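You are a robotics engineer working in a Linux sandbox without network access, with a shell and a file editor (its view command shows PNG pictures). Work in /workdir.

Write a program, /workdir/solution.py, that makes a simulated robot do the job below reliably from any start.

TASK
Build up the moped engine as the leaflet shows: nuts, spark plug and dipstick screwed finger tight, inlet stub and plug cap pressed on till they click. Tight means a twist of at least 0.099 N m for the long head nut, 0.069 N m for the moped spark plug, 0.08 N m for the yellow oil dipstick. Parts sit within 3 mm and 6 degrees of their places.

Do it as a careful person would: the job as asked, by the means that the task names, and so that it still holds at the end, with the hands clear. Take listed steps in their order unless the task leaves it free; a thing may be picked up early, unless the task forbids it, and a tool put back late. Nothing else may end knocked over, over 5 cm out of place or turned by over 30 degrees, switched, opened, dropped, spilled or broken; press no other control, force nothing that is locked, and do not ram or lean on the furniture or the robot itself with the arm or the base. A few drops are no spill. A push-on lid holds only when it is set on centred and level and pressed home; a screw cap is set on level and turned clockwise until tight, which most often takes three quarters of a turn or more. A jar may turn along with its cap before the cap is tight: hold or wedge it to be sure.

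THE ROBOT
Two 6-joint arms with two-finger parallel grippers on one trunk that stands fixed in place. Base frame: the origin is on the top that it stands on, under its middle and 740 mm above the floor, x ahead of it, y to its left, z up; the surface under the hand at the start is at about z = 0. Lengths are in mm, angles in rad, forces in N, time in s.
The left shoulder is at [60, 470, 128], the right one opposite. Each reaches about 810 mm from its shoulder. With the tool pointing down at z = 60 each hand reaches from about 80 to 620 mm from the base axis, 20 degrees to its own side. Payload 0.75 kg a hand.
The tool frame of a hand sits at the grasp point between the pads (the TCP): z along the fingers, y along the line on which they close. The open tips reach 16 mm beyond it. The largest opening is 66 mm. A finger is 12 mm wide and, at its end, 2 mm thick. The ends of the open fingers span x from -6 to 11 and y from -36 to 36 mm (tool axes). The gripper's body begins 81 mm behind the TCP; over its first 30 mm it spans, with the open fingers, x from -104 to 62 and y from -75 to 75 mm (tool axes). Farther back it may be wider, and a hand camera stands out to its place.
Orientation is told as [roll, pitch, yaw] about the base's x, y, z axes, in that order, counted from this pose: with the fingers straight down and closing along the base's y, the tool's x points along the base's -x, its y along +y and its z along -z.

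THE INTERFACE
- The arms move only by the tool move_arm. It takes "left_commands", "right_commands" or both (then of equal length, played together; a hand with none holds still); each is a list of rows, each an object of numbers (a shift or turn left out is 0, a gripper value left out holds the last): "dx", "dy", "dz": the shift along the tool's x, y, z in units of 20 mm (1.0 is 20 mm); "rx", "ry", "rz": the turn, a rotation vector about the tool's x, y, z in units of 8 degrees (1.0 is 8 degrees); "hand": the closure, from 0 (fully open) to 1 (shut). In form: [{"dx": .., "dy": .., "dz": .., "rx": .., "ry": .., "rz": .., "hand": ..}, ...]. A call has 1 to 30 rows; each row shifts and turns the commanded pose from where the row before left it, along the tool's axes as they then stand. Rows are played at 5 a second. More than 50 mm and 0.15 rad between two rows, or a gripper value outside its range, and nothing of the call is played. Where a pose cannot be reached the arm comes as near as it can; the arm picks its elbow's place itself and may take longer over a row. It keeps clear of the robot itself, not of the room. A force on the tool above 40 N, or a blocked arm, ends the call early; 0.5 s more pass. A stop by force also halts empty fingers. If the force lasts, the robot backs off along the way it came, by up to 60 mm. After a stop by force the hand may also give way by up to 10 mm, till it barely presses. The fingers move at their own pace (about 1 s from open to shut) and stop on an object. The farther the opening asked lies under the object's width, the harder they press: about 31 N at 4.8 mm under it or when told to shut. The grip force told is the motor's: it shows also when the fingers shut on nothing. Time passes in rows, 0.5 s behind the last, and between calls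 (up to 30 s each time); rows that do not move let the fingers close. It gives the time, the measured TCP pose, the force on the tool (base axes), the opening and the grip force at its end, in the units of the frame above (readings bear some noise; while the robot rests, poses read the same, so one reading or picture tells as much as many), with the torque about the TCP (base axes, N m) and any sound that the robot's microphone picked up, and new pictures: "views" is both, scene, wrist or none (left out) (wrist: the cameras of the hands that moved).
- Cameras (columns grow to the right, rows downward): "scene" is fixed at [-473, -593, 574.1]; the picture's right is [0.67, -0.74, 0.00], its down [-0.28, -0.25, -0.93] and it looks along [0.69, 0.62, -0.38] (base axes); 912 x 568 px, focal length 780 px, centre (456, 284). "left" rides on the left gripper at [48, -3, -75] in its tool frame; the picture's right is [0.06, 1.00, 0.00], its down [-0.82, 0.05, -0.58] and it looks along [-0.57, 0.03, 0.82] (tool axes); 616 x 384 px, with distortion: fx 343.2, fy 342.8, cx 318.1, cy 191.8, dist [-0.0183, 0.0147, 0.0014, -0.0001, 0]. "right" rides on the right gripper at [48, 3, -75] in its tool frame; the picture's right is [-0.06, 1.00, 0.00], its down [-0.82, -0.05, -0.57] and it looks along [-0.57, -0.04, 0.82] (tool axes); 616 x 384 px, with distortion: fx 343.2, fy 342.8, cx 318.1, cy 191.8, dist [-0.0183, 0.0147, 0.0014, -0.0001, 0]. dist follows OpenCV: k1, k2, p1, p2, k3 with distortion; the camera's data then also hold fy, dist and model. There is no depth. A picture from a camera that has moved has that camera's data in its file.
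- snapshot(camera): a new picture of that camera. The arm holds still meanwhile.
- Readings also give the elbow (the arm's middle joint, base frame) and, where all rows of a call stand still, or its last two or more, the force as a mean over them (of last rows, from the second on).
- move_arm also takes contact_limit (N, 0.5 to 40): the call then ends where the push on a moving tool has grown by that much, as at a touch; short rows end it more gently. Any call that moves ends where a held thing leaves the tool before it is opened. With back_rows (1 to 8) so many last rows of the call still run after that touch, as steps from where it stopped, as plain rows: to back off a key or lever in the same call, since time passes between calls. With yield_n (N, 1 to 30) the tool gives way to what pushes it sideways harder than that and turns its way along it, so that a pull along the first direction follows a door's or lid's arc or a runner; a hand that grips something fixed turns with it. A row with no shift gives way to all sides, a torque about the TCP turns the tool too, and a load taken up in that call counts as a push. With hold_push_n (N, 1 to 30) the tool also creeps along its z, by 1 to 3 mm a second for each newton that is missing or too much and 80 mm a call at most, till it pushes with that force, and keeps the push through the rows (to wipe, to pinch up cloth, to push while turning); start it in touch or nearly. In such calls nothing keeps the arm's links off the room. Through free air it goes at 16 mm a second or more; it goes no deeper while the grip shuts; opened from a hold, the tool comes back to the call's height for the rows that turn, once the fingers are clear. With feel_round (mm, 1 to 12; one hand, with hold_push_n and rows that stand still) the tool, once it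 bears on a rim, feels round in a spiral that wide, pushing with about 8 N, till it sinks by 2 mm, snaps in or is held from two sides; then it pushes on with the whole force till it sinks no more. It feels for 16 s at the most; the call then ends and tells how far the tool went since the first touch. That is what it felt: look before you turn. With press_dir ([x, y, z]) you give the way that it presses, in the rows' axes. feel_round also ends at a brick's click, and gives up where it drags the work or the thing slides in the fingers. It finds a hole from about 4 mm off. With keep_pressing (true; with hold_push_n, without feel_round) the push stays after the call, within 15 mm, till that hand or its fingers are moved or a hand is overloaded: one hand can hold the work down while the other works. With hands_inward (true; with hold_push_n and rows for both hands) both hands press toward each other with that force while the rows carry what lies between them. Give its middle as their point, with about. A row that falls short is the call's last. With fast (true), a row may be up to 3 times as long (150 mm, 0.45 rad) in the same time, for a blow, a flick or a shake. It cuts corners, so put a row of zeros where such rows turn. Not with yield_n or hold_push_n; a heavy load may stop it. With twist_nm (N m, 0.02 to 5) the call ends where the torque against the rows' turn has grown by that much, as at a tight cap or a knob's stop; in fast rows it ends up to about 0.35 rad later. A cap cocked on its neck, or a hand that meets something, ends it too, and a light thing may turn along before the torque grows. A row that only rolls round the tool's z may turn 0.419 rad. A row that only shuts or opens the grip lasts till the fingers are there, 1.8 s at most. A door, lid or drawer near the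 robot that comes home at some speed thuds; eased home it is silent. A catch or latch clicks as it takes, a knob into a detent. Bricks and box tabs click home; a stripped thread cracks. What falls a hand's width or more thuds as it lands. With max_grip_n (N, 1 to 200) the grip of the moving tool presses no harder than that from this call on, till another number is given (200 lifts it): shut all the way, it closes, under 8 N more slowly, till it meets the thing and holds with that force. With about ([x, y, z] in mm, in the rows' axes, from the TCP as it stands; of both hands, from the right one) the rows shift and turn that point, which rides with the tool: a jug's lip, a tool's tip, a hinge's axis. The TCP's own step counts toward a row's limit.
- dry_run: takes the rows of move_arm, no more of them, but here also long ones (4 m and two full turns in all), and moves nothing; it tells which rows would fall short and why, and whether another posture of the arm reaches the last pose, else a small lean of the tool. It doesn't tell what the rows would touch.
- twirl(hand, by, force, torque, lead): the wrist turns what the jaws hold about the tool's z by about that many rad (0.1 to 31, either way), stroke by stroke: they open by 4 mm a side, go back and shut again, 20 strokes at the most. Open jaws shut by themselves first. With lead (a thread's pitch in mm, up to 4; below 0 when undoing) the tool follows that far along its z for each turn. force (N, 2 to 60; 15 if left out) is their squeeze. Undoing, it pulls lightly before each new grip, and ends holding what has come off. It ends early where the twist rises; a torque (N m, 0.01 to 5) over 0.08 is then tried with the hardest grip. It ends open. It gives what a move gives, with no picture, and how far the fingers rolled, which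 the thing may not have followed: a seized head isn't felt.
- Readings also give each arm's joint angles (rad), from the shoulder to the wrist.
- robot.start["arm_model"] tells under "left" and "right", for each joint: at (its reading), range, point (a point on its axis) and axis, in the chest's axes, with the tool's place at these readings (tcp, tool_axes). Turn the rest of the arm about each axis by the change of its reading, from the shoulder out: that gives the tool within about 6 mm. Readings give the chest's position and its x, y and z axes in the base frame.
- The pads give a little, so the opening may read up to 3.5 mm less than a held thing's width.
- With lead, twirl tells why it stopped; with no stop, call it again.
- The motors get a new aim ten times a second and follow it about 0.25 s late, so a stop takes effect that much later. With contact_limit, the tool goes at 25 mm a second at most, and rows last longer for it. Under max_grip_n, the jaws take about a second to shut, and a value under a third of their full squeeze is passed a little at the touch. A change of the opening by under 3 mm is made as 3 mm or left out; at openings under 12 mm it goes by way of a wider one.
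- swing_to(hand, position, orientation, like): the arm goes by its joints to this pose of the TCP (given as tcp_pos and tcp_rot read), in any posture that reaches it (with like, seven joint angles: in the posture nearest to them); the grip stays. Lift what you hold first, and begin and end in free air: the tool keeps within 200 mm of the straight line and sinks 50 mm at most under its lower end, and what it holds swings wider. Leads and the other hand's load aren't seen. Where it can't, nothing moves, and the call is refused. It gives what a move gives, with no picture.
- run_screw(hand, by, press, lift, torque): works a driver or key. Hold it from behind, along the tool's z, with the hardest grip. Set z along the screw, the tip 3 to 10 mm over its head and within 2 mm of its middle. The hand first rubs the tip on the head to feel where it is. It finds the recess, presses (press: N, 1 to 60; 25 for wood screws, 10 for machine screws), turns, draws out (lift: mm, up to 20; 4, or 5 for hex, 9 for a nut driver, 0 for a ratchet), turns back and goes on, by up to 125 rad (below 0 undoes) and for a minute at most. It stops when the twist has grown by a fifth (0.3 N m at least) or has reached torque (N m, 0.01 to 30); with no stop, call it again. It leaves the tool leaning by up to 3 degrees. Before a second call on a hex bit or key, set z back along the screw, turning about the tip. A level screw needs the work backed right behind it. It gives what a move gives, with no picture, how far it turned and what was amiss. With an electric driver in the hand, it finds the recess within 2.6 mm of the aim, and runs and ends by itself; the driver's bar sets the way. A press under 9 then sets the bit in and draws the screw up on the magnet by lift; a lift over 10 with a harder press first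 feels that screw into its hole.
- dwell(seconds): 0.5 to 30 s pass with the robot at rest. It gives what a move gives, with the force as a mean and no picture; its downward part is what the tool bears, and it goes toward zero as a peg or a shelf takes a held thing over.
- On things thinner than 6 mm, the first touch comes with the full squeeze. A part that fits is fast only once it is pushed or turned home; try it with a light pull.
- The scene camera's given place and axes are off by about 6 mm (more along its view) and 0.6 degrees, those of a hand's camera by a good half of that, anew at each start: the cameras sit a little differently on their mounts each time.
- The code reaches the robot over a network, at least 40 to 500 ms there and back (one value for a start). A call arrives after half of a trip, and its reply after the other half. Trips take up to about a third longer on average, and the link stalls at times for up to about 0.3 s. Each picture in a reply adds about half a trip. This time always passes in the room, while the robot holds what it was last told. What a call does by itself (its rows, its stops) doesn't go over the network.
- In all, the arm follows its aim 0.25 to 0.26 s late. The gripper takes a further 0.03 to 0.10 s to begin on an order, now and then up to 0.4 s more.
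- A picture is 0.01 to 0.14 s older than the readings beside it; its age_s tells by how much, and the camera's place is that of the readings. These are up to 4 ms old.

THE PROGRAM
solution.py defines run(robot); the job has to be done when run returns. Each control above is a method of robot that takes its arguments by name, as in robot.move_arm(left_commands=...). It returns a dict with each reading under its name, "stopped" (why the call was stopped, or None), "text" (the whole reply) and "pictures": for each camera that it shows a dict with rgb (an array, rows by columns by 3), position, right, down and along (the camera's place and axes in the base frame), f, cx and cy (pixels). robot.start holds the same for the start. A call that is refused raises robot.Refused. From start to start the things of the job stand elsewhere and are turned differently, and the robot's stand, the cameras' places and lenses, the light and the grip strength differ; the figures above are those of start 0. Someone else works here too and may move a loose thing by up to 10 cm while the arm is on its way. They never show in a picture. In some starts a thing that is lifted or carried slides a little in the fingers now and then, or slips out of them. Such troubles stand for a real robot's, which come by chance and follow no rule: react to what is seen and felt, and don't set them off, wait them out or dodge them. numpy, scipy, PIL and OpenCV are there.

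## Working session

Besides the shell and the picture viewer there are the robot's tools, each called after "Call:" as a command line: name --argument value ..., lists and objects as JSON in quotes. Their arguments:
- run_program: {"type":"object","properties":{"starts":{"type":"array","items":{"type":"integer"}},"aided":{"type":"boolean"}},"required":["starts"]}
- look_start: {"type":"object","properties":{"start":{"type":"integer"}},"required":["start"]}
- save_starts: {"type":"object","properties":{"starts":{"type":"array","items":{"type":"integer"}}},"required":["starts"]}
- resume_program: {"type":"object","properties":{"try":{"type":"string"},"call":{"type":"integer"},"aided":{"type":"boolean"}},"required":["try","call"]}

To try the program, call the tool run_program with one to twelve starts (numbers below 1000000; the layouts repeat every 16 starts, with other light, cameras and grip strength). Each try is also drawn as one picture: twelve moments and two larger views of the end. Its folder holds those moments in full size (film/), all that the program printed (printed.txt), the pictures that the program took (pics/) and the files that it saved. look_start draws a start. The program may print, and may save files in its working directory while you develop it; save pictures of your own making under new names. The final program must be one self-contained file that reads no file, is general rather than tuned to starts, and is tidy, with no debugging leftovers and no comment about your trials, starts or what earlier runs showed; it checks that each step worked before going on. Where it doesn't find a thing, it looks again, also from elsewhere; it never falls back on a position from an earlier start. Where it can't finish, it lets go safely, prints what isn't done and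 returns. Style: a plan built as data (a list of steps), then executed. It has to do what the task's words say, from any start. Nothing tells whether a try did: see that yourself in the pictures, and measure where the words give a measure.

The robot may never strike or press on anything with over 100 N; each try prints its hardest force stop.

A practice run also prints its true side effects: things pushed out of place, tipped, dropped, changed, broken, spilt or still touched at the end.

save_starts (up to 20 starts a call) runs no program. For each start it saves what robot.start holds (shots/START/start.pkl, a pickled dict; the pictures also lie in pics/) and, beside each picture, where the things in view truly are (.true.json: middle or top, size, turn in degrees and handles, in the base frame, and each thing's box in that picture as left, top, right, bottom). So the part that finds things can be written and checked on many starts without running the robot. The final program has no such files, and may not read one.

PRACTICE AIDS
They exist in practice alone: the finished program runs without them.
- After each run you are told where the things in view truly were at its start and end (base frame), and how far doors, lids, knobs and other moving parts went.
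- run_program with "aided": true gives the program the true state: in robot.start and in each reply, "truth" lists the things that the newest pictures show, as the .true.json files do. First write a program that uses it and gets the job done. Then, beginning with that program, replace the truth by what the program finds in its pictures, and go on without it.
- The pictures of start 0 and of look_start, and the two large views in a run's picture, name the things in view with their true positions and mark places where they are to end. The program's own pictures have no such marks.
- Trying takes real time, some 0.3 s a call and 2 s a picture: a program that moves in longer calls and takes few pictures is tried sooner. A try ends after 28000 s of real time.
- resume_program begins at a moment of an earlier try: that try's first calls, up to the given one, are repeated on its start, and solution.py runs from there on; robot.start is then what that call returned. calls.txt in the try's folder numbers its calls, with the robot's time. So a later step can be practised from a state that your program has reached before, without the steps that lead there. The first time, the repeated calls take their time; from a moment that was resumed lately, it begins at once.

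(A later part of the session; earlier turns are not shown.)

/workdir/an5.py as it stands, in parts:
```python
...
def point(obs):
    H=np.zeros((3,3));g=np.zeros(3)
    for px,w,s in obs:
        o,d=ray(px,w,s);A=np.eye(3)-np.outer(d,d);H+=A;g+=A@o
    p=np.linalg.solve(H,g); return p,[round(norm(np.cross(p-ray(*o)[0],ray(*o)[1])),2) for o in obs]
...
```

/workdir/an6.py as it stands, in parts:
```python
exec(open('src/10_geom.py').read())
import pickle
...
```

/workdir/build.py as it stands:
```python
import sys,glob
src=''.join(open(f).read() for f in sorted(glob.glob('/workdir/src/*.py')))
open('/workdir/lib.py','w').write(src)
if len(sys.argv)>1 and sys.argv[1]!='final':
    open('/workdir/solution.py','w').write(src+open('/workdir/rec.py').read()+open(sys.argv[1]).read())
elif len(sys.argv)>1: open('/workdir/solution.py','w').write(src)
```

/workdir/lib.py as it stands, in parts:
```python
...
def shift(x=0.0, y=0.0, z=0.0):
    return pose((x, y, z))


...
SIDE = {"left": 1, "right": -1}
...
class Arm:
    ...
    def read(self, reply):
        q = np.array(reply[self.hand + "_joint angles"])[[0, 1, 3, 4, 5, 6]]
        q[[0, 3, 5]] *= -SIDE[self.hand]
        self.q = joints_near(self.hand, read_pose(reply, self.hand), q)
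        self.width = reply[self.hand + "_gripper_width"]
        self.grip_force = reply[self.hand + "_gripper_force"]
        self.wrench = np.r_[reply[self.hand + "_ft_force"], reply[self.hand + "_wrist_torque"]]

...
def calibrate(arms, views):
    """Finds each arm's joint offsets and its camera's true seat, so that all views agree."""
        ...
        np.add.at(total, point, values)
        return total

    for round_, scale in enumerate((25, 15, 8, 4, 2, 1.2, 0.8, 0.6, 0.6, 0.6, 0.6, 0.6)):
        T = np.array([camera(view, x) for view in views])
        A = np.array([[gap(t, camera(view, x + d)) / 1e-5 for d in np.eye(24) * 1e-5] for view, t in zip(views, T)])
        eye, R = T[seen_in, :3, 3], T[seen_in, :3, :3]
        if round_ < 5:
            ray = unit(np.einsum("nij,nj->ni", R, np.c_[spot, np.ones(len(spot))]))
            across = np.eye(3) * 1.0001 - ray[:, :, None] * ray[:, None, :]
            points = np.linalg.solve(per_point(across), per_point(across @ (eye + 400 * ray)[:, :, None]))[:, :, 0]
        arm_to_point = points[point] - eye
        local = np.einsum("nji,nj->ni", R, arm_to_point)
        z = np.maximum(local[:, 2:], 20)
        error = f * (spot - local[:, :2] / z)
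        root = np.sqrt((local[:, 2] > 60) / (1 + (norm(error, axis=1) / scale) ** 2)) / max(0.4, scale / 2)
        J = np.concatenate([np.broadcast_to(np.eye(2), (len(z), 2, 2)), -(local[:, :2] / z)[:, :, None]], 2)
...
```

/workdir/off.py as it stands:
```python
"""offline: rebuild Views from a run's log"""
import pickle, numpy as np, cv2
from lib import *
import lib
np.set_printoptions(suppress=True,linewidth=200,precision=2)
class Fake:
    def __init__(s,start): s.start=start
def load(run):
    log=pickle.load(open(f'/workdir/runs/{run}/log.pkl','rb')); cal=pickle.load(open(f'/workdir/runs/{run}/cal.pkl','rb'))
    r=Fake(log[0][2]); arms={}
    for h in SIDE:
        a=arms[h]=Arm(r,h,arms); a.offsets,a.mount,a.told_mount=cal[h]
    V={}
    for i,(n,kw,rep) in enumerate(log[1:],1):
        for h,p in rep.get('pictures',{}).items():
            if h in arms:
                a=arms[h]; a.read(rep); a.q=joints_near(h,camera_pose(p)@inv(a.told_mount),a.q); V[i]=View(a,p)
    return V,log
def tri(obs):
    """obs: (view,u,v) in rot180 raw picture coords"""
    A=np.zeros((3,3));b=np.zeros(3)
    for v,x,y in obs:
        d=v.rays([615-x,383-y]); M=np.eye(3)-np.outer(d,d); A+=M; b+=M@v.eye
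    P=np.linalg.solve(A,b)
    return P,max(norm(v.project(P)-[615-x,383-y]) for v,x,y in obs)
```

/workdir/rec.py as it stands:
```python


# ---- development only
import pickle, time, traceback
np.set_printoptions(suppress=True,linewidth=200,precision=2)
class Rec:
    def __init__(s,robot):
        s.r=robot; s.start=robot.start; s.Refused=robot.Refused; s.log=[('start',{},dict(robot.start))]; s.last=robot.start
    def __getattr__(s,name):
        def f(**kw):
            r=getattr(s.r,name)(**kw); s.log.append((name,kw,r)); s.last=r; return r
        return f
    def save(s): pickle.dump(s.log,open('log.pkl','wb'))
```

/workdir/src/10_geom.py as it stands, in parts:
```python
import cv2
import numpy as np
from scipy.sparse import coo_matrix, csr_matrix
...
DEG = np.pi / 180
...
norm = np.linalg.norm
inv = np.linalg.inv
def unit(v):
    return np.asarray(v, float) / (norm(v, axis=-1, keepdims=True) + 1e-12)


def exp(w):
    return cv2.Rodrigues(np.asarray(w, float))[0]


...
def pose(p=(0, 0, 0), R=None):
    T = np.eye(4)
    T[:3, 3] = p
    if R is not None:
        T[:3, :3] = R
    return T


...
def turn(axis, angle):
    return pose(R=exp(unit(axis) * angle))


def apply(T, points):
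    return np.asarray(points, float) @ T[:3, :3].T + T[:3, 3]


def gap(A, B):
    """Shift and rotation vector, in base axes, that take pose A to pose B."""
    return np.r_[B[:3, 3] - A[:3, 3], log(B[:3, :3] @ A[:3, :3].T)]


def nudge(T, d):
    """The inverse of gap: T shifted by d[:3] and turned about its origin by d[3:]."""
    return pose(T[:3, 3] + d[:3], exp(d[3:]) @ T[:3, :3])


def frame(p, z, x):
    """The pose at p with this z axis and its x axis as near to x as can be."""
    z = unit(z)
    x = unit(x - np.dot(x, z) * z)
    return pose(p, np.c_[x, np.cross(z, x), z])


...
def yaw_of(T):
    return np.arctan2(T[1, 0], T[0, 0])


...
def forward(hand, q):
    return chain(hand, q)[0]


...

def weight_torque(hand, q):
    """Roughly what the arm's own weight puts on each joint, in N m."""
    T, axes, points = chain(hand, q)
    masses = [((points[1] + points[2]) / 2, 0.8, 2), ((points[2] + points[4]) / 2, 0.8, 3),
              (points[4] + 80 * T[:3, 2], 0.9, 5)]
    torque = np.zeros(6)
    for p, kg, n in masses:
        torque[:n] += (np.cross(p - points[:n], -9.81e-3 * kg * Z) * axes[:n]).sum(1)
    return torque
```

View /tmp/m.png

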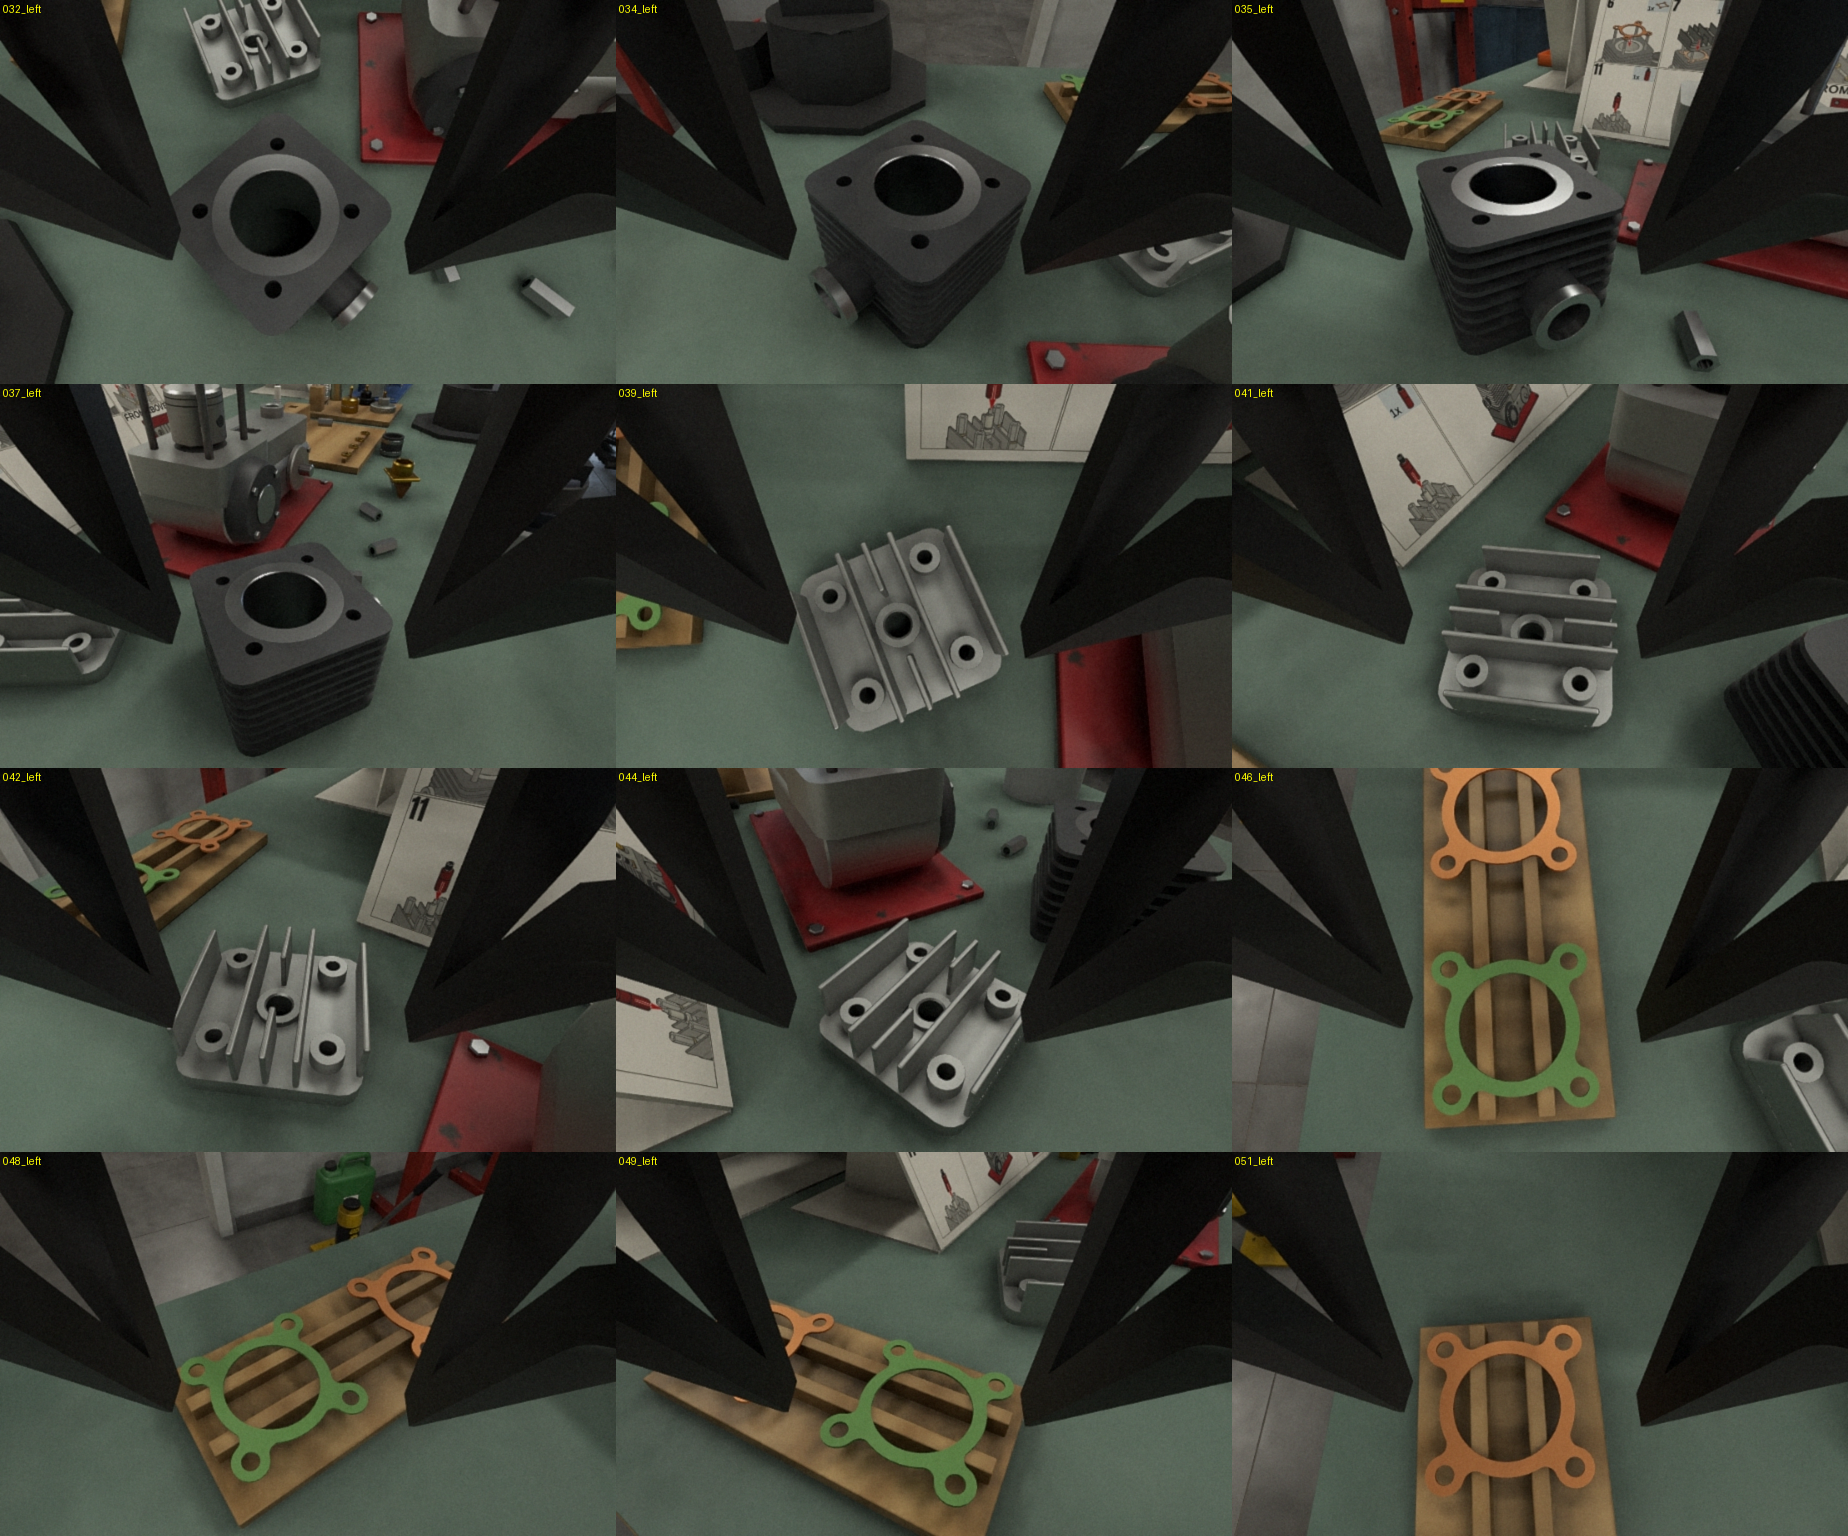

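```bash
cd /workdir && python3 - <<'EOF'
s=open('src/10_geom.py').read()
i=s.index('\n\ndef weight_torque')
s=s[:i]
s=s.replace("import cv2\n","from functools import lru_cache\n\nimport cv2\n",1)
open('src/10_geom.py','w').write(s)
EOF
cat > src/15_shape.py <<'EOF'


# ------------------------------------------------------------------ shapes

def circle(r, z, x=0.0, y=0.0, n=32):
    a = np.arange(n) * 2 * np.pi / n
    return np.c_[x + r * np.cos(a), y + r * np.sin(a), np.full(n, float(z))]


def rod(r, low, high, x=0.0, y=0.0, n=32):
    return np.r_[circle(r, low, x, y, n), circle(r, high, x, y, n)]


def oblong(half_x, half_y, z, x=0.0, y=0.0, corner=0.0):
    """The outline of a level rectangle with rounded corners."""
    arc = np.linspace(0, np.pi / 2, 6 if corner else 1)
    return np.array([(x + sx * (half_x - corner) + corner * np.cos(a + k * np.pi / 2),
                      y + sy * (half_y - corner) + corner * np.sin(a + k * np.pi / 2), z)
                     for k, (sx, sy) in enumerate(((1, 1), (-1, 1), (-1, -1), (1, -1))) for a in arc])


def block(half_x, half_y, low, high, x=0.0, y=0.0, corner=0.0):
    return np.r_[oblong(half_x, half_y, low, x, y, corner), oblong(half_x, half_y, high, x, y, corner)]


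class Shape:
    """Convex solids, given by their corners, and closed lines on them (counter-clockwise from outside).

    bulk are solids that hide things and stand in the way, but whose edges are not looked for.
    """

    def __init__(self, solids, lines=(), bulk=(), spacing=1.0):
        self.corners = np.concatenate([*solids, *bulk])
        self.faces, self.balls, edges = [], [], [np.zeros((0, 4, 3))]
        for k, points in enumerate([*solids, *bulk]):
            hull = ConvexHull(points)
            self.faces.append(np.unique(hull.equations.round(5), axis=0))
            middle = (points.min(0) + points.max(0)) / 2
            self.balls.append((middle, norm(points - middle, axis=1).max()))
            for c in range(3 * (k < len(solids))):
                ends, other = points[np.delete(hull.simplices, c, 1)], hull.neighbors[:, c]
                n1, n2 = hull.equations[:, :3], hull.equations[other, :3]
                real = (other > np.arange(len(other))) & ((n1 * n2).sum(1) < 0.9999)
                edges.append(np.stack([ends[:, 0], ends[:, 1], n1, n2], 1)[real])
        for line in lines:
            ahead = np.roll(line, -1, 0)
            normal = np.broadcast_to(unit(np.cross(line, ahead).sum(0)), line.shape)
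            edges.append(np.stack([line, ahead, normal, normal], 1))
        a, b, n1, n2 = np.concatenate(edges).transpose(1, 0, 2)
        count = np.ceil(norm(b - a, axis=1) / spacing).astype(int)
        i = np.repeat(np.arange(len(a)), count)
        t = (np.arange(len(i)) - (np.cumsum(count) - count)[i] + 0.5) / count[i]
        self.points, self.along = a[i] + (b - a)[i] * t[:, None], unit(b - a)[i]
        self.length = (norm(b - a, axis=1) / count)[i]
        self.normals = np.stack([n1, n2], 1)[i]
        bend = (n1 * n2).sum(1)[i]
        self.sharp = (bend < 0.8) | (bend > 0.99999)

    def hides(self, points, eye, margin=-0.25):
        """Which points, in the shape's frame, lie behind or within its solids as seen from eye."""
        hidden = np.zeros(len(points), bool)
        way = eye - points
        for faces, (middle, radius) in zip(self.faces, self.balls):
            t = np.clip(((middle - points) * way).sum(1) / (way * way).sum(1), 0, 1)
            near = np.flatnonzero(~hidden & (norm(points + t[:, None] * way - middle, axis=1) < radius + margin + 1))
            outside, rate = points[near] @ faces[:, :3].T + faces[:, 3] - margin, way[near] @ faces[:, :3].T
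            cross = -outside / np.where(np.abs(rate) < 1e-9, 1e-9, rate)
            enter = np.where(rate <= -1e-9, cross, 0).max(1, initial=0)
            hidden[near] = enter < np.where(rate > -1e-9, cross, 1).min(1, initial=1)
        return hidden

    def outline(self, eye):
        """Indices of the edge points that show from eye."""
        facing = np.einsum("nij,nj->ni", self.normals, eye - self.points) > 0
        i = np.flatnonzero(facing.any(1) & (self.sharp | ~facing.all(1)))
        return i[~self.hides(self.points[i], eye)]

    def distance(self, points):
        """How far at least the points, in the shape's frame, are from its solids; negative within."""
        return np.min([(points @ faces[:, :3].T + faces[:, 3]).max(1) for faces in self.faces], axis=0)
EOF
cat > src/20_view.py <<'EOF'


# ---------------------------------------------------------------- pictures

@lru_cache(maxsize=64)
def fingers(width):
    """Both fingers' blades and knuckles in the tool frame."""
    blade = [(-2, 0, 16.3), (8.8, 0, 16.3), (-2, 1.5, 16.3), (8.8, 1.5, 16.3),
             (-19, 3.5, -40), (21, 3.5, -40), (-19, 23, -40), (21, 23, -40)]
    knuckle = [(x, y, z) for x, z in ((-19, -39), (22.5, -39), (27, -47), (27, -66), (-29, -66)) for y in (3.5, 46)]
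    return [(np.array(part) + (0, width / 2, 0)) * (1, s, 1) for s in (1, -1) for part in (blade, knuckle)]


@lru_cache(maxsize=64)
def finger_shape(width):
    return Shape([], bulk=fingers(width))


@lru_cache(maxsize=6)
def slopes(view):
    """The picture's Lab gradient: three channels along the rows, three down the columns."""
    lab = cv2.cvtColor(view.rgb.astype(np.float32) / 255, cv2.COLOR_RGB2Lab)
    smooth = cv2.GaussianBlur(lab, (0, 0), 0.6) * np.float32([1, 1.5, 1.5])
    return [cv2.Scharr(smooth, cv2.CV_32F, *d, scale=1 / 32) for d in ((1, 0), (0, 1))]


def sample(image, uv):
    flat = np.asarray(uv, np.float32).reshape(-1, 1, 2)
    pieces = [cv2.remap(image, flat[i:i + 30000], None, cv2.INTER_LINEAR) for i in range(0, len(flat), 30000)]
    return np.concatenate(pieces or [np.zeros(0)]).reshape(uv.shape[:-1] + image.shape[2:])


class View:
    """A picture of a hand's camera, freed of distortion, with the arm's state when it was taken."""

    def __init__(self, arm, picture):
        self.arm, self.q, self.width = arm, arm.q.copy(), round(arm.width * 2) / 2
        self.K = np.array([[picture["f"], 0, picture["cx"]], [0, picture["fy"], picture["cy"]], [0, 0, 1]])
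        self.f = picture["f"]
        self.rgb = cv2.undistort(picture["rgb"], self.K, np.asarray(picture["dist"], float))
        self.size = np.array(self.rgb.shape[1::-1])
        self.place()

    def place(self):
        """Works out where the camera was, and which pixels the fingers leave free."""
        self.tool = forward(self.arm.hand, self.q + self.arm.offsets)
        self.T = self.tool @ self.arm.mount
        self.eye = self.T[:3, 3]
        free = np.zeros(self.rgb.shape[:2], np.uint8)
        free[3:-3, 3:-3] = 1
        for part in fingers(self.width):
            outline = cv2.convexHull(self.project(apply(self.tool, part)).round().astype(np.int32))
            cv2.fillConvexPoly(free, outline, 0)
        self.free = cv2.erode(free, np.ones((7, 7), np.uint8))

    def project(self, points):
        p = (np.asarray(points, float) - self.eye) @ self.T[:3, :3] @ self.K.T
        return p[..., :2] / np.maximum(p[..., 2:], 5.0)

    def depth(self, points):
        return (np.asarray(points, float) - self.eye) @ self.T[:3, 2]

    def rays(self, uv):
        uv = np.asarray(uv, float)
        return unit(np.concatenate([uv, np.ones_like(uv[..., :1])], -1) @ inv(self.K).T @ self.T[:3, :3].T)

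    def on_level(self, uv, z):
        d = self.rays(uv)
        return self.eye + d * (z - self.eye[2]) / np.minimum(d[..., 2:], -1e-3)

    def shows(self, points, screens=()):
        """Which points are in the picture and hidden neither by the fingers nor by screens (shape, pose)."""
        uv = self.project(points)
        shown = (uv > 4).all(1) & (uv < self.size - 5).all(1) & (self.depth(points) > 20)
        for shape, T, margin in [(finger_shape(self.width), self.tool, 0.8)] + [(*s, -0.25) for s in screens]:
            back = inv(T)
            shown[shown] = ~shape.hides(apply(back, points[shown]), apply(back, self.eye), margin)
        return shown

    def contrast(self, uv, across):
        """How sharply the colour changes at these pixels in these directions."""
        gx, gy = slopes(self)
        return norm(sample(gx, uv) * across[..., :1] + sample(gy, uv) * across[..., 1:], axis=-1)


# ------------------------------------------------------- fitting to pictures

class Edges:
    """The edge points of a shape at pose T that one view should show."""

    def __init__(self, shape, T, view, screens=()):
        i = shape.outline(apply(inv(T), view.eye))
        i = i[view.shows(apply(T, shape.points[i]), screens)]
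        self.view, self.local, self.along, self.length = view, shape.points[i], shape.along[i], shape.length[i]
        self.move(T)

    def move(self, T):
        view = self.view
        self.points = apply(T, self.local)
        self.uv = view.project(self.points)
        run = (view.project(self.points + 0.1 * self.along @ T[:3, :3].T) - self.uv) * 10
        self.pixels = np.minimum(norm(run, axis=1) * self.length, 4.0)
        self.across = unit(run)[:, ::-1] * (1, -1)

    def profile(self, offsets):
        """Contrast at these distances across each point."""
        uv = self.uv[:, None] + self.across[:, None] * offsets[:, None]
        return self.view.contrast(uv, self.across[:, None])

    def search(self, reach):
        """How far across each point the likeliest true edge lies, and how much to trust that."""
        offsets = np.linspace(-1, 1, 21) * (2 * reach + 1)
        g = self.profile(offsets)
        peak = (g[:, 1:-1] >= g[:, :-2]) & (g[:, 1:-1] > g[:, 2:])
        merit = peak * g[:, 1:-1] ** 2 / (g[:, 1:-1] ** 2 + 2.5) * np.exp(-0.5 * (offsets[1:-1] / (reach + 0.5)) ** 2)
        k, rows = merit.argmax(1) + 1, np.arange(len(g))
        before, top, after = g[rows, k - 1], g[rows, k], g[rows, k + 1]
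        fine = np.clip(0.5 * (after - before) / np.maximum(2 * top - before - after, 1e-6), -0.5, 0.5)
        return offsets[k] + fine * (offsets[1] - offsets[0]), merit.any(1) * top ** 2 / (top ** 2 + 2.5)

    def jacobian(self, T):
        """Pixels across each point for each unit of nudge to T."""
        view, z = self.view, self.view.depth(self.points)[:, None]
        tilt = ((self.uv - view.K[:2, 2]) * self.across).sum(1, keepdims=True)
        g = np.c_[self.across * np.diag(view.K)[:2], -tilt] / z @ view.T[:3, :3].T
        return np.c_[g, np.cross(self.points - T[:3, 3], g)]


def fit(shape, T, views, spread, reach=4.0, screens=(), axes=np.eye(3)):
    """The pose near T at which the shape's edges lie on those of the views.

    spread tells how far the pose may differ from T, along and about axes. Also gives the share of
    the edges that was found, and their length in pixels.
    """
    start, turn_both = T, np.kron(np.eye(2), axes)
    prior = turn_both @ np.diag(np.asarray(spread, float) ** -2) @ turn_both.T
    while True:
        seen = [e for e in (Edges(shape, T, view, screens) for view in views) if len(e.uv)]
        for _ in range(3):
            H, b = prior.copy(), -prior @ gap(start, T)
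            for e in seen:
                d, trust = e.search(reach)
                J = e.jacobian(T)
                w = e.pixels * trust / (1 + (d / reach) ** 2) ** 2 / (8 * reach ** 2)
                H += J.T @ (J * w[:, None])
                b += J.T @ (d * w)
            T = nudge(T, np.linalg.solve(H, b))
            for e in seen:
                e.move(T)
        if reach <= 0.8:
            break
        reach = max(0.8, reach / 1.7)
    found = total = 0.0
    for e in seen:
        d, trust = e.search(1.0)
        found += (e.pixels * trust * np.exp(-0.5 * (d / 0.9) ** 2)).sum()
        total += e.pixels.sum()
    return T, found / max(total, 1.0), total
EOF
python3 build.py
cat >> off.py <<'EOF'
def draw(items,views,out='/tmp/m.png',cols=3,size=600,pad=1.25,screens=(),both=False,rot=True,half=None):
    """items: list of (shape,T); crop round first"""
    tiles=[]
    for v in views:
        uv=v.project(apply(items[0][1],items[0][0].corners)); lo,hi=np.clip(uv.min(0),0,v.size),np.clip(uv.max(0),0,v.size)
        c=(lo+hi)/2; h=half or max((hi-lo).max()/2*pad,20); s=size/2/h
        M=np.array([[s,0,size/2-s*c[0]],[0,s,size/2-s*c[1]]])
        im=cv2.warpAffine(v.rgb,M,(size,size),flags=cv2.INTER_CUBIC); im=(255*(im/255.)**0.7).astype(np.uint8)
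        if both: tiles.append(im[::-1,::-1].copy() if rot else im.copy())
        for k,(sh,T) in enumerate(items):
            e=Edges(sh,T,v,screens)
            for p in e.uv@M[:,:2].T+M[:,2]:
                cv2.circle(im,(int(p[0]*16),int(p[1]*16)),8,[(255,0,255),(0,255,255),(255,255,0)][k%3],-1,cv2.LINE_AA,4)
        tiles.append(im[::-1,::-1].copy() if rot else im)
    while len(tiles)%cols: tiles.append(tiles[0]*0)
    cv2.imwrite(out,np.vstack([np.hstack(tiles[i:i+cols]) for i in range(0,len(tiles),cols)])[:,:,::-1])
def merit(shape,T,views):
    a=b=0
    for v in views:
        e=Edges(shape,T,v)
        if len(e.uv)==0: continue
        g=e.profile(np.zeros(1))[:,0]; a+=(e.pixels*np.log1p(g/1.5)).sum(); b+=e.pixels.sum()
    return a/b
def tune(make,P,sets,spread,rounds=2,span=1.5,fixed=()):
    """sets: list of [T,views]"""
    for r in range(rounds):
        for s in sets: s[0],q,n=fit(make(**P),s[0],s[1],spread,reach=4 if r==0 else 1.5)
        for k in P:
            if k in fixed: continue
            vals=P[k]+np.linspace(-1,1,11)*span/(r+1)
            sc=[]
            for x in vals:
                try: sh=make(**{**P,k:x}); sc.append(sum(merit(sh,*s) for s in sets))
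                except Exception: sc.append(-1)
            P[k]=round(float(vals[np.argmax(sc)]),2)
    for s in sets:
        s[0],q,n=fit(make(**P),s[0],s[1],spread,reach=1.5); print('pose',s[0][:3,3],'yaw',round(yaw_of(s[0])/DEG,1),'z',s[0][:3,2],'q',round(q,2),int(n))
    print(P); return P
EOF
cat > /tmp/t2.py <<'EOF'
import sys; sys.path.insert(0,'/workdir')
from off import *
V,log=load('010_start1')
def make(s=27.5,sr=3.2,st=210,pr=19.5,pt=142,deck=100,dx=42,dy=42,dc=10,gx=38,gy=62,gc=-104,gt=90,gr=12,px=16,py=10,pc=-83,fc=-143,fr=14,fi=8,ft=101,lx=72,ly=120,lc=-55,lt=8):
    return Shape([*[rod(sr,deck,st,a*s,b*s,16) for a in (1,-1) for b in (1,-1)],rod(pr,deck,pt),block(dx,dy,60,deck,corner=dc),block(gx,gy,60,gt,y=gc,corner=gr),rod(fr,gt,ft,y=fc),block(lx,ly,0,lt,y=lc)],
      [oblong(px,py,gt,y=pc),circle(fi,ft,y=fc)],bulk=[block(40,100,8,62,y=-62)],spacing=1.5)
import inspect
P={k:p.default for k,p in inspect.signature(make).parameters.items()}
vs=[V[i] for i in (39,40,41,55,56,57)]
T=pose((294.6,109.6,0))@turn(Z,1.0*DEG)
T,q,n=fit(make(**P),T,vs,[5,5,1,.01,.01,.1],reach=2); print(T,q,n)
draw([(make(**P),T)],vs,pad=1.0)
EOF
time python3 /tmp/t2.py
```

```text
[[  1.    -0.02  -0.   294.61]
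 [  0.02   1.     0.01 108.35]
 [  0.    -0.01   1.    -0.07]
 [  0.     0.     0.     1.  ]] 0.3670760927006968 15646.980584958452
real	0m1.423s
user	0m1.383s
sys	0m0.272s
```

View /tmp/m.png

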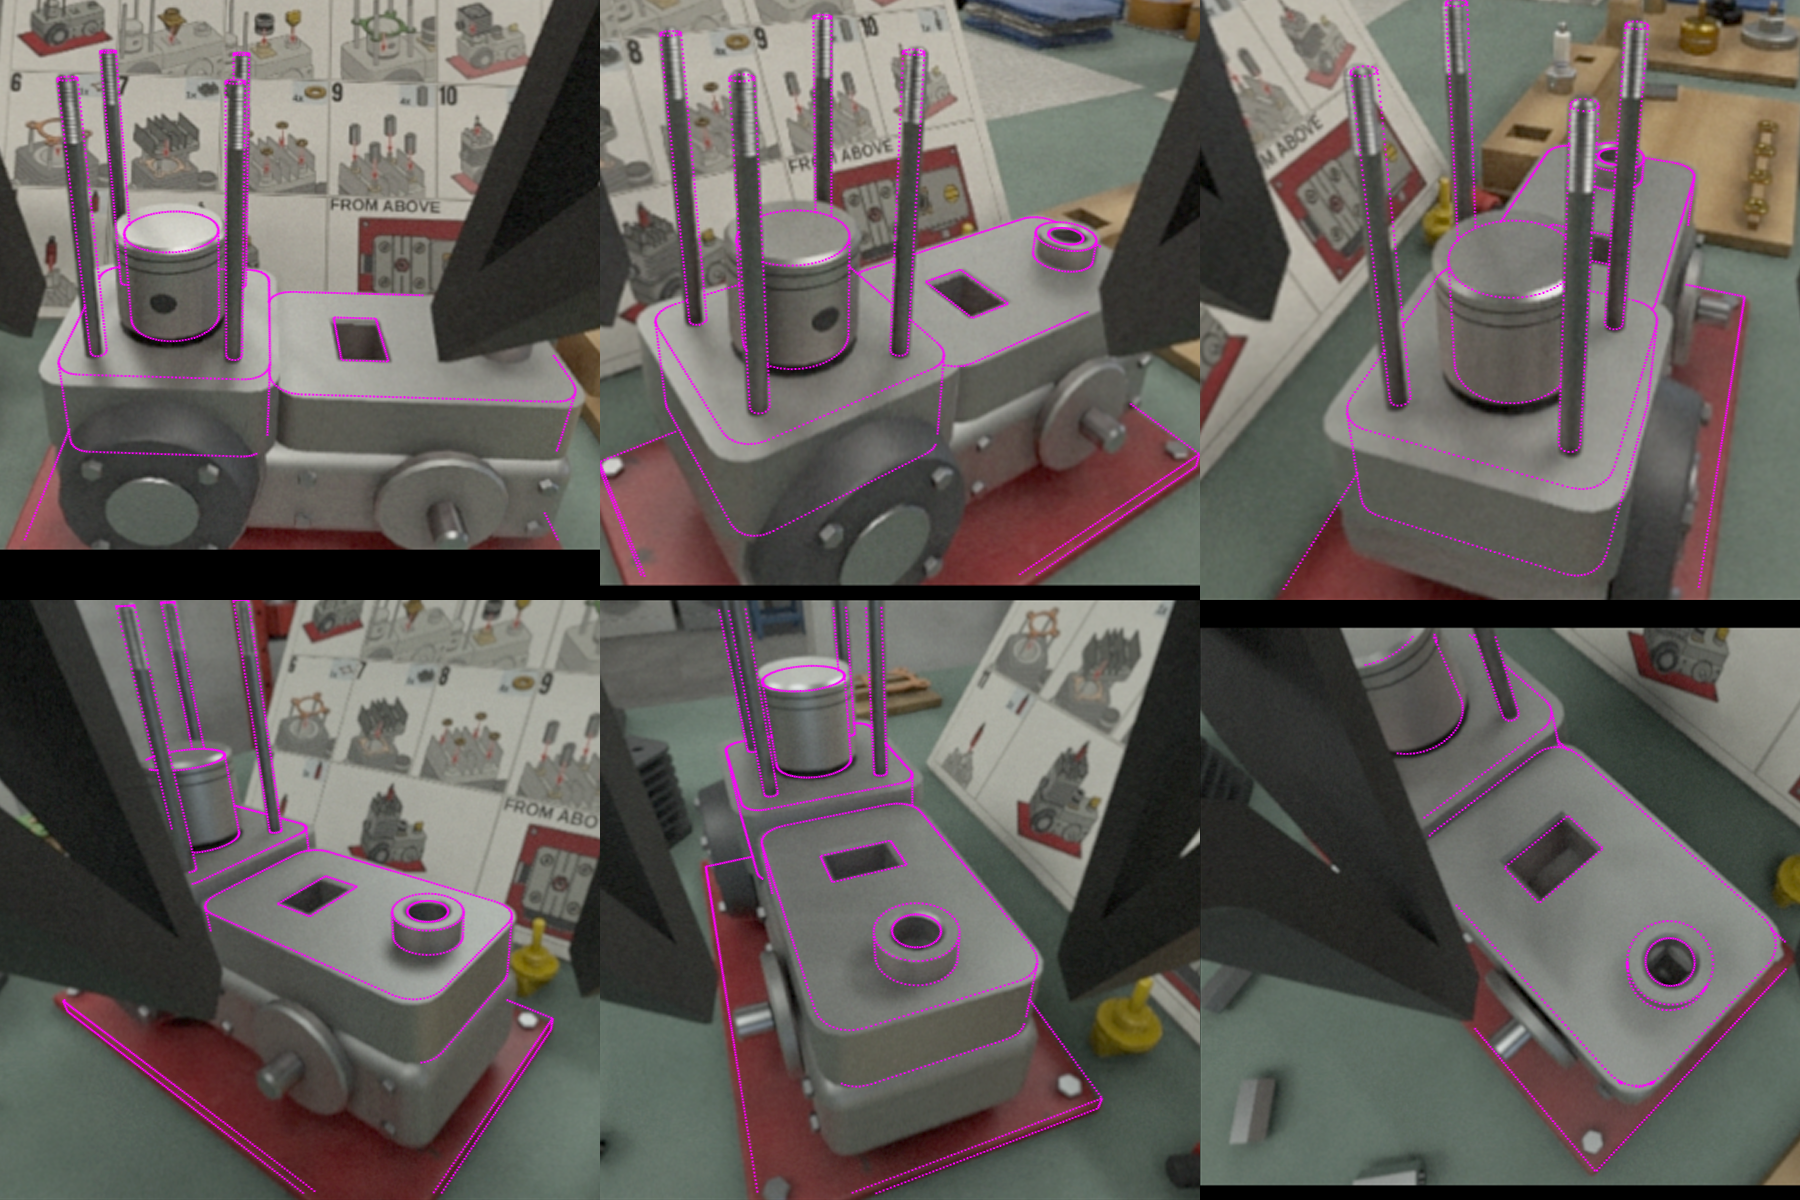

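```bash
cd /workdir && cat > /tmp/t2.py <<'EOF'
import sys; sys.path.insert(0,'/workdir')
from off import *
V,log=load('010_start1')
def make(s=28,sr=3.0,st=210,pr=21.5,pt=143,deck=100,dx=46,dy=46,dc=10,dl=62,gx=40,gy=60,gc=-104,gt=90,gl=62,gr=12,px=15,py=10,pc=-82,fc=-142,fr=14,fi=8,ft=101,lx=75,ly=122.5,lc=-50,lt=8):
    return Shape([*[rod(sr,deck,st,a*s,b*s,16) for a in (1,-1) for b in (1,-1)],rod(pr,deck,pt),block(dx,dy,dl,deck,corner=dc),block(gx,gy,gl,gt,y=gc,corner=gr),rod(fr,gt,ft,y=fc),block(lx,ly,0,lt,y=lc)],
      [oblong(px,py,gt,y=pc),circle(fi,ft,y=fc)],bulk=[block(40,100,8,62,y=-62)],spacing=1.5)
import inspect
P={k:p.default for k,p in inspect.signature(make).parameters.items()}
vs=[V[i] for i in (39,40,41,55,56,57)]
T=pose((294.6,108.6,0))@turn(Z,1.0*DEG)
sets=[[T,vs+[V[i] for i in (6,7,8,9,10,11,15,16,19)]]]
P=tune(make,P,sets,[5,5,.1,.01,.01,.1],rounds=3,span=2)
draw([(make(**P),sets[0][0])],vs,pad=1.0)
EOF
time python3 /tmp/t2.py
```

```text
pose [293.46 109.44  -0.02] yaw 1.0 z [0.01 0.01 1.  ] q 0.62 27532
{'s': 28.0, 'sr': 3.27, 'st': 210.33, 'pr': 23.5, 'pt': 143.6, 'deck': 99.6, 'dx': 46.93, 'dy': 47.47, 'dc': 12.2, 'dl': 64.4, 'gx': 40.0, 'gy': 62.33, 'gc': -105.6, 'gt': 89.93, 'gl': 62.4, 'gr': 12.13, 'px': 15.2, 'py': 10.4, 'pc': -82.87, 'fc': -144.27, 'fr': 13.6, 'fi': 8.53, 'ft': 101.13, 'lx': 74.73, 'ly': 120.5, 'lc': -49.13, 'lt': 4.6}
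real	2m7.579s
user	2m17.298s
sys	0m3.734s
```

View /tmp/m.png

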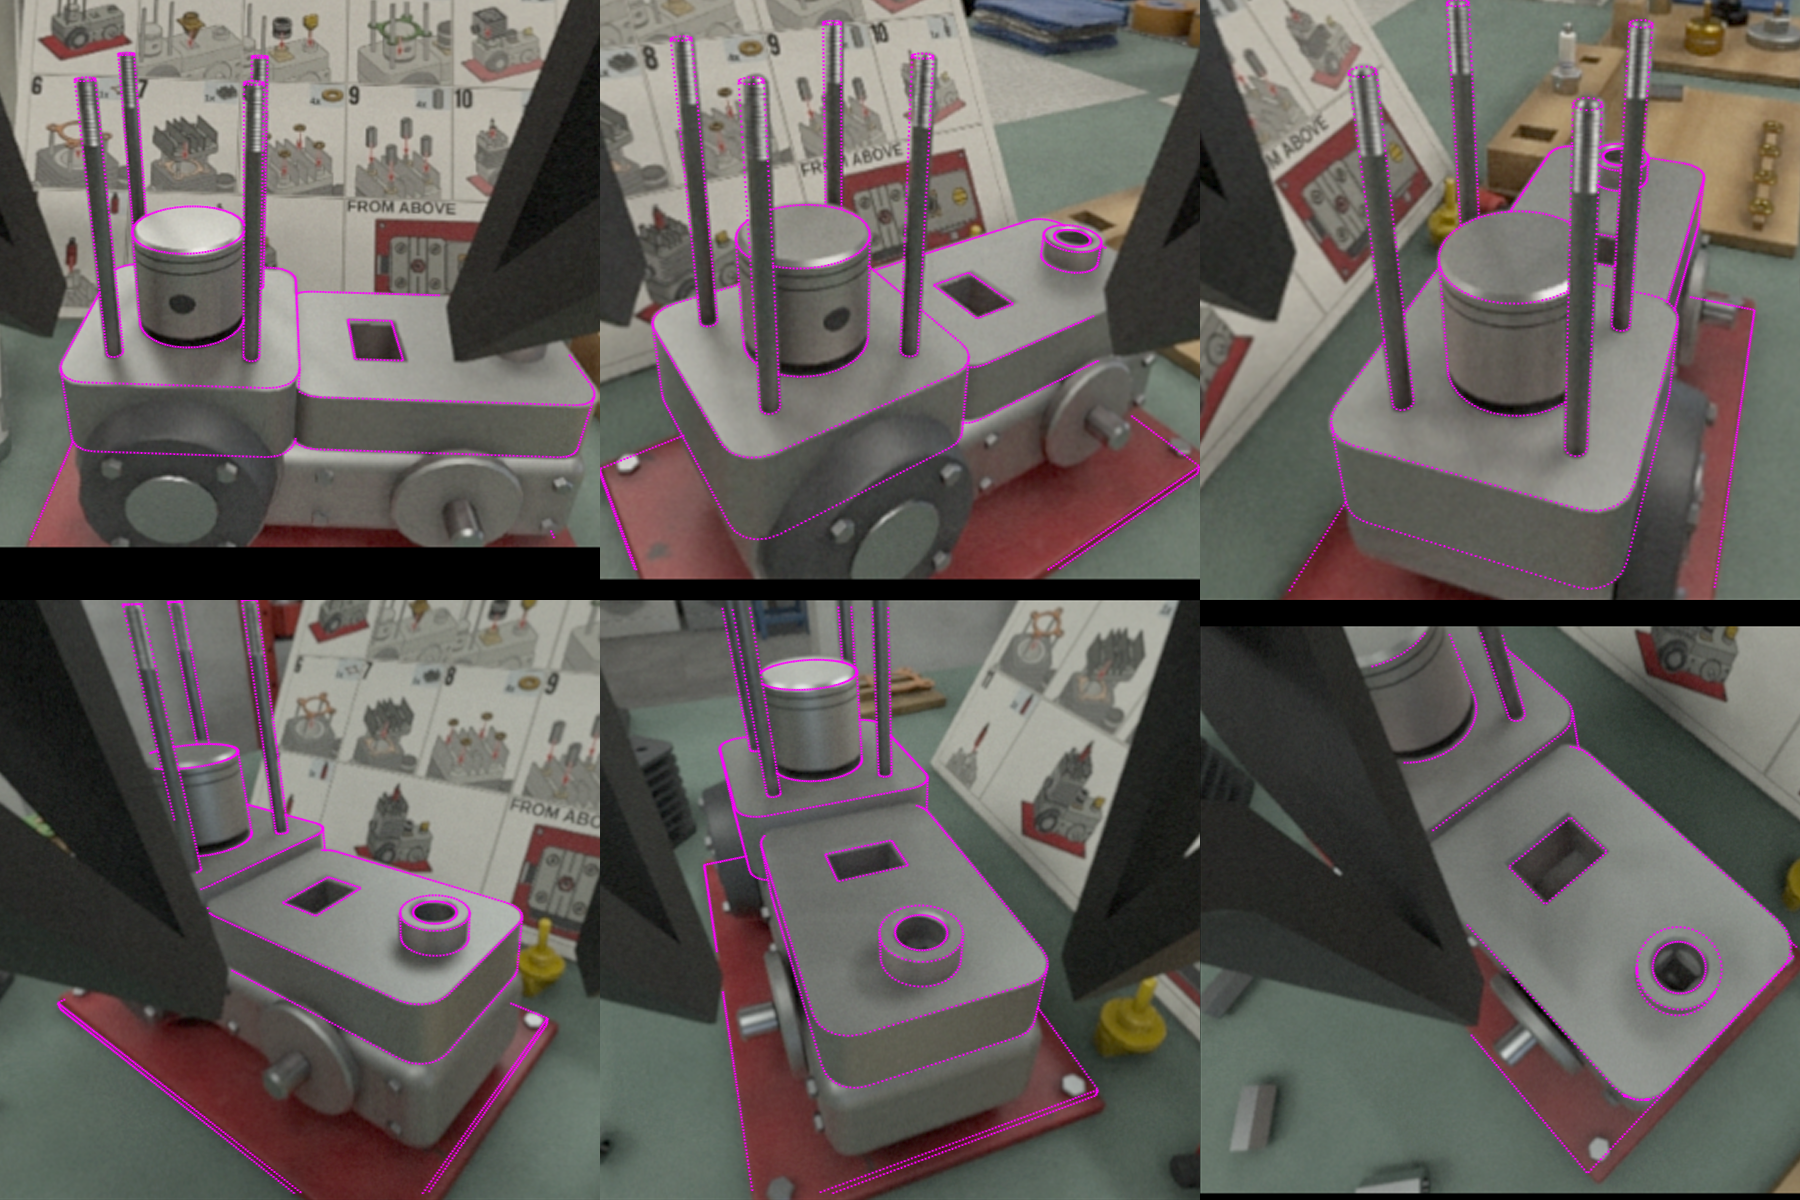

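```bash
cd /workdir && cat > /tmp/t3.py <<'EOF'
import sys; sys.path.insert(0,'/workdir')
from off import *
import shutil,os
for run in ('010_start1','009_start0'):
    V,log=load(run)
    arms={v.arm.hand:v.arm for v in V.values()}; arms={h:arms[h] for h in SIDE}
    old={h:(a.offsets.copy(),a.mount.copy()) for h,a in arms.items()}; oT={i:v.T.copy() for i,v in V.items()}
    print(calibrate(arms,list(V.values())))
    for h,a in arms.items(): print(h,old[h][0]*1e3,a.offsets*1e3,gap(old[h][1],a.mount)*[1,1,1,1e3,1e3,1e3])
    for i,v in list(V.items())[::4]: print(i,v.arm.hand,gap(oT[i],v.T)*[1,1,1,1e3,1e3,1e3])
    if not os.path.exists(f'/workdir/runs/{run}/cal0.pkl'): shutil.copy(f'/workdir/runs/{run}/cal.pkl',f'/workdir/runs/{run}/cal0.pkl')
    pickle.dump({h:(a.offsets,a.mount,a.told_mount) for h,a in arms.items()},open(f'/workdir/runs/{run}/cal.pkl','wb'))
EOF
time python3 /tmp/t3.py
```

```text
{'left': np.int64(3260), 'right': np.int64(2883)}
left [  1.87  10.56   0.29  55.72  38.63 -30.45] [  1.43   7.2    1.06  55.15  40.   -31.01] [ 0.14  0.47  1.32  1.47 -0.66 -0.1 ]
right [-12.07   6.54  -3.79  83.23 -27.9  -35.09] [-10.36   5.9   -3.56  83.6  -27.99 -36.  ] [-0.46  0.02 -1.    0.05  1.53 -0.03]
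3 left [-1.59  0.32 -0.59 -1.59 -2.02  0.77]
7 left [-1.33  1.2   0.03 -2.45 -1.17  0.16]
11 left [-0.49  0.72 -0.37 -2.15  0.62  0.32]
16 right [-0.06  0.57  1.11  0.04  1.25  2.86]
20 right [-0.45  0.71  1.17 -0.86 -0.23  2.75]
25 left [ 0.2   1.07 -0.42 -2.51 -0.6   0.25]
29 left [-0.58  0.74 -0.47 -2.27 -1.75  0.44]
33 left [-0.01 -0.12 -0.72 -1.82 -0.29 -0.03]
38 left [ 0.16  0.51 -0.25 -1.93  1.76  0.51]
43 right [-0.27  0.71  0.98 -0.62  1.22  2.46]
47 right [0.31 0.09 0.91 0.86 1.46 2.38]
51 right [-0.25  0.44  1.22 -0.87  0.44  2.41]
55 right [-0.63  0.04  1.25 -0.76  1.12  2.46]
{'left': np.int64(2209), 'right': np.int64(1237)}
left [ 14.84  -0.74   5.04 -38.71  -6.96 -19.75] [ 15.05   0.23   4.69 -38.73  -6.85 -19.71] [-0.08  0.01 -0.14  0.06  0.24 -0.  ]
right [-11.21   0.29   3.98  26.64   1.38  11.74] [-11.36   0.65   3.64  26.75   1.58  12.2 ] [-0.17  0.15 -0.05 -0.02  0.73 -0.02]
3 left [ 0.35  0.07  0.03 -0.14  0.96  0.19]
7 left [ 0.34 -0.12 -0.17  0.49  0.69  0.16]
11 left [ 0.25 -0.15 -0.08  0.64  0.7   0.16]
16 right [ 0.17  0.24 -0.04 -0.46  0.86 -0.51]
20 right [-0.09  0.21  0.03 -0.83  0.26 -0.54]
25 right [ 0.31  0.03  0.01  0.48  0.72 -0.65]
30 right [ 0.31  0.08  0.04  0.39  0.67 -0.66]
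34 right [-0.16  0.19  0.05 -0.94  0.09 -0.62]
real	0m55.243s
user	1m39.480s
sys	0m1.319s
```

```bash
cd /workdir && cat >> off.py <<'EOF'
import inspect
def defaults(make): return {k:p.default for k,p in inspect.signature(make).parameters.items()}
EOF
cat > /tmp/t4.py <<'EOF'
import sys; sys.path.insert(0,'/workdir')
from off import *
V,log=load('010_start1')
S4=[(a*28,b*28) for a in (1,-1) for b in (1,-1)]
def alongy(p,z): return p[:,[0,2,1]]+(0,0,z)
def barrel(h=46,c=11,top=69.5,ro=32,ri=24,hole=4.5,er=13,ez=28,fr=15,fy=61,ei=10):
    return Shape([block(h,h,0,top,corner=c),alongy(rod(er,46,fy),ez),alongy(rod(fr,fy,66),ez)],[circle(ro,70),circle(ri,70),*[circle(hole,top,x,y,16) for x,y in S4],alongy(circle(ei,66),ez)[::-1]])
def head(h=46,c=12,base=12,br=8.5,bt=20,hole=4.3,cr=11,ct=20,ci=7,t=1.3,oy=42,ox=42,ot=30,iy=14,ix=44,it=36,m0=17,m1=44,mt=36):
    return Shape([block(h,h,0,base,corner=c),*[rod(br,base,bt,x,y,20) for x,y in S4],rod(cr,base,ct),*[block(ox,t,base,ot,y=s*oy) for s in (1,-1)],*[block(ix,t,base,it,y=s*iy) for s in (1,-1)],
       *[block((m1-m0)/2,t,base,mt,x=s*(m0+m1)/2) for s in (1,-1)]],[circle(ci,ct),*[circle(hole,bt,x,y,16) for x,y in S4]])
def gasket(ro=30,ri=25,er=8.3,hole=4.5,s=28):
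    S4=[(a*s,b*s) for a in (1,-1) for b in (1,-1)]
    return Shape([rod(ro,0,2,n=48),*[rod(er,0,2,x,y,20) for x,y in S4]],[circle(ri,2,n=48),*[circle(hole,2,x,y,16) for x,y in S4]])
sp=[5,5,.5,.003,.003,.1]
jobs={'b':(barrel,[[pose((150,224,0))@turn(Z,(47+90)*DEG),[V[i] for i in (23,24,25,26)]]]),
'h':(head,[[pose((324,265,0))@turn(Z,25*DEG),[V[i] for i in (27,28,29,30)]]]),
'g':(gasket,[[pose((349,432,24))@turn(Z,6*DEG),[V[i] for i in (31,32,33)]],[pose((458,443,24))@turn(Z,6*DEG),[V[i] for i in (34,35,31)]]])}
if __name__=='__main__':
  for k in sys.argv[1]:
    make,sets=jobs[k]; P=defaults(make)
    if k=='b':
        sets[0][0]=sets[0][0]@shift(0,-10,0)
    if len(sys.argv)>2: P=tune(make,P,sets,sp,rounds=3,span=2.5)
    else: sets[0][0]=fit(make(**P),*sets[0],sp,reach=6)[0]
    draw([(make(**P),sets[0][0])],sets[0][1],out=f'/tmp/m{k}.png',cols=4,size=480,pad=1.1)
  cv2.imwrite('/tmp/m.png',np.vstack([cv2.imread(f'/tmp/m{k}.png') for k in sys.argv[1]]))
EOF
time python3 /tmp/t4.py bhg
```

```text
real	0m2.614s
user	0m2.611s
sys	0m0.200s
```

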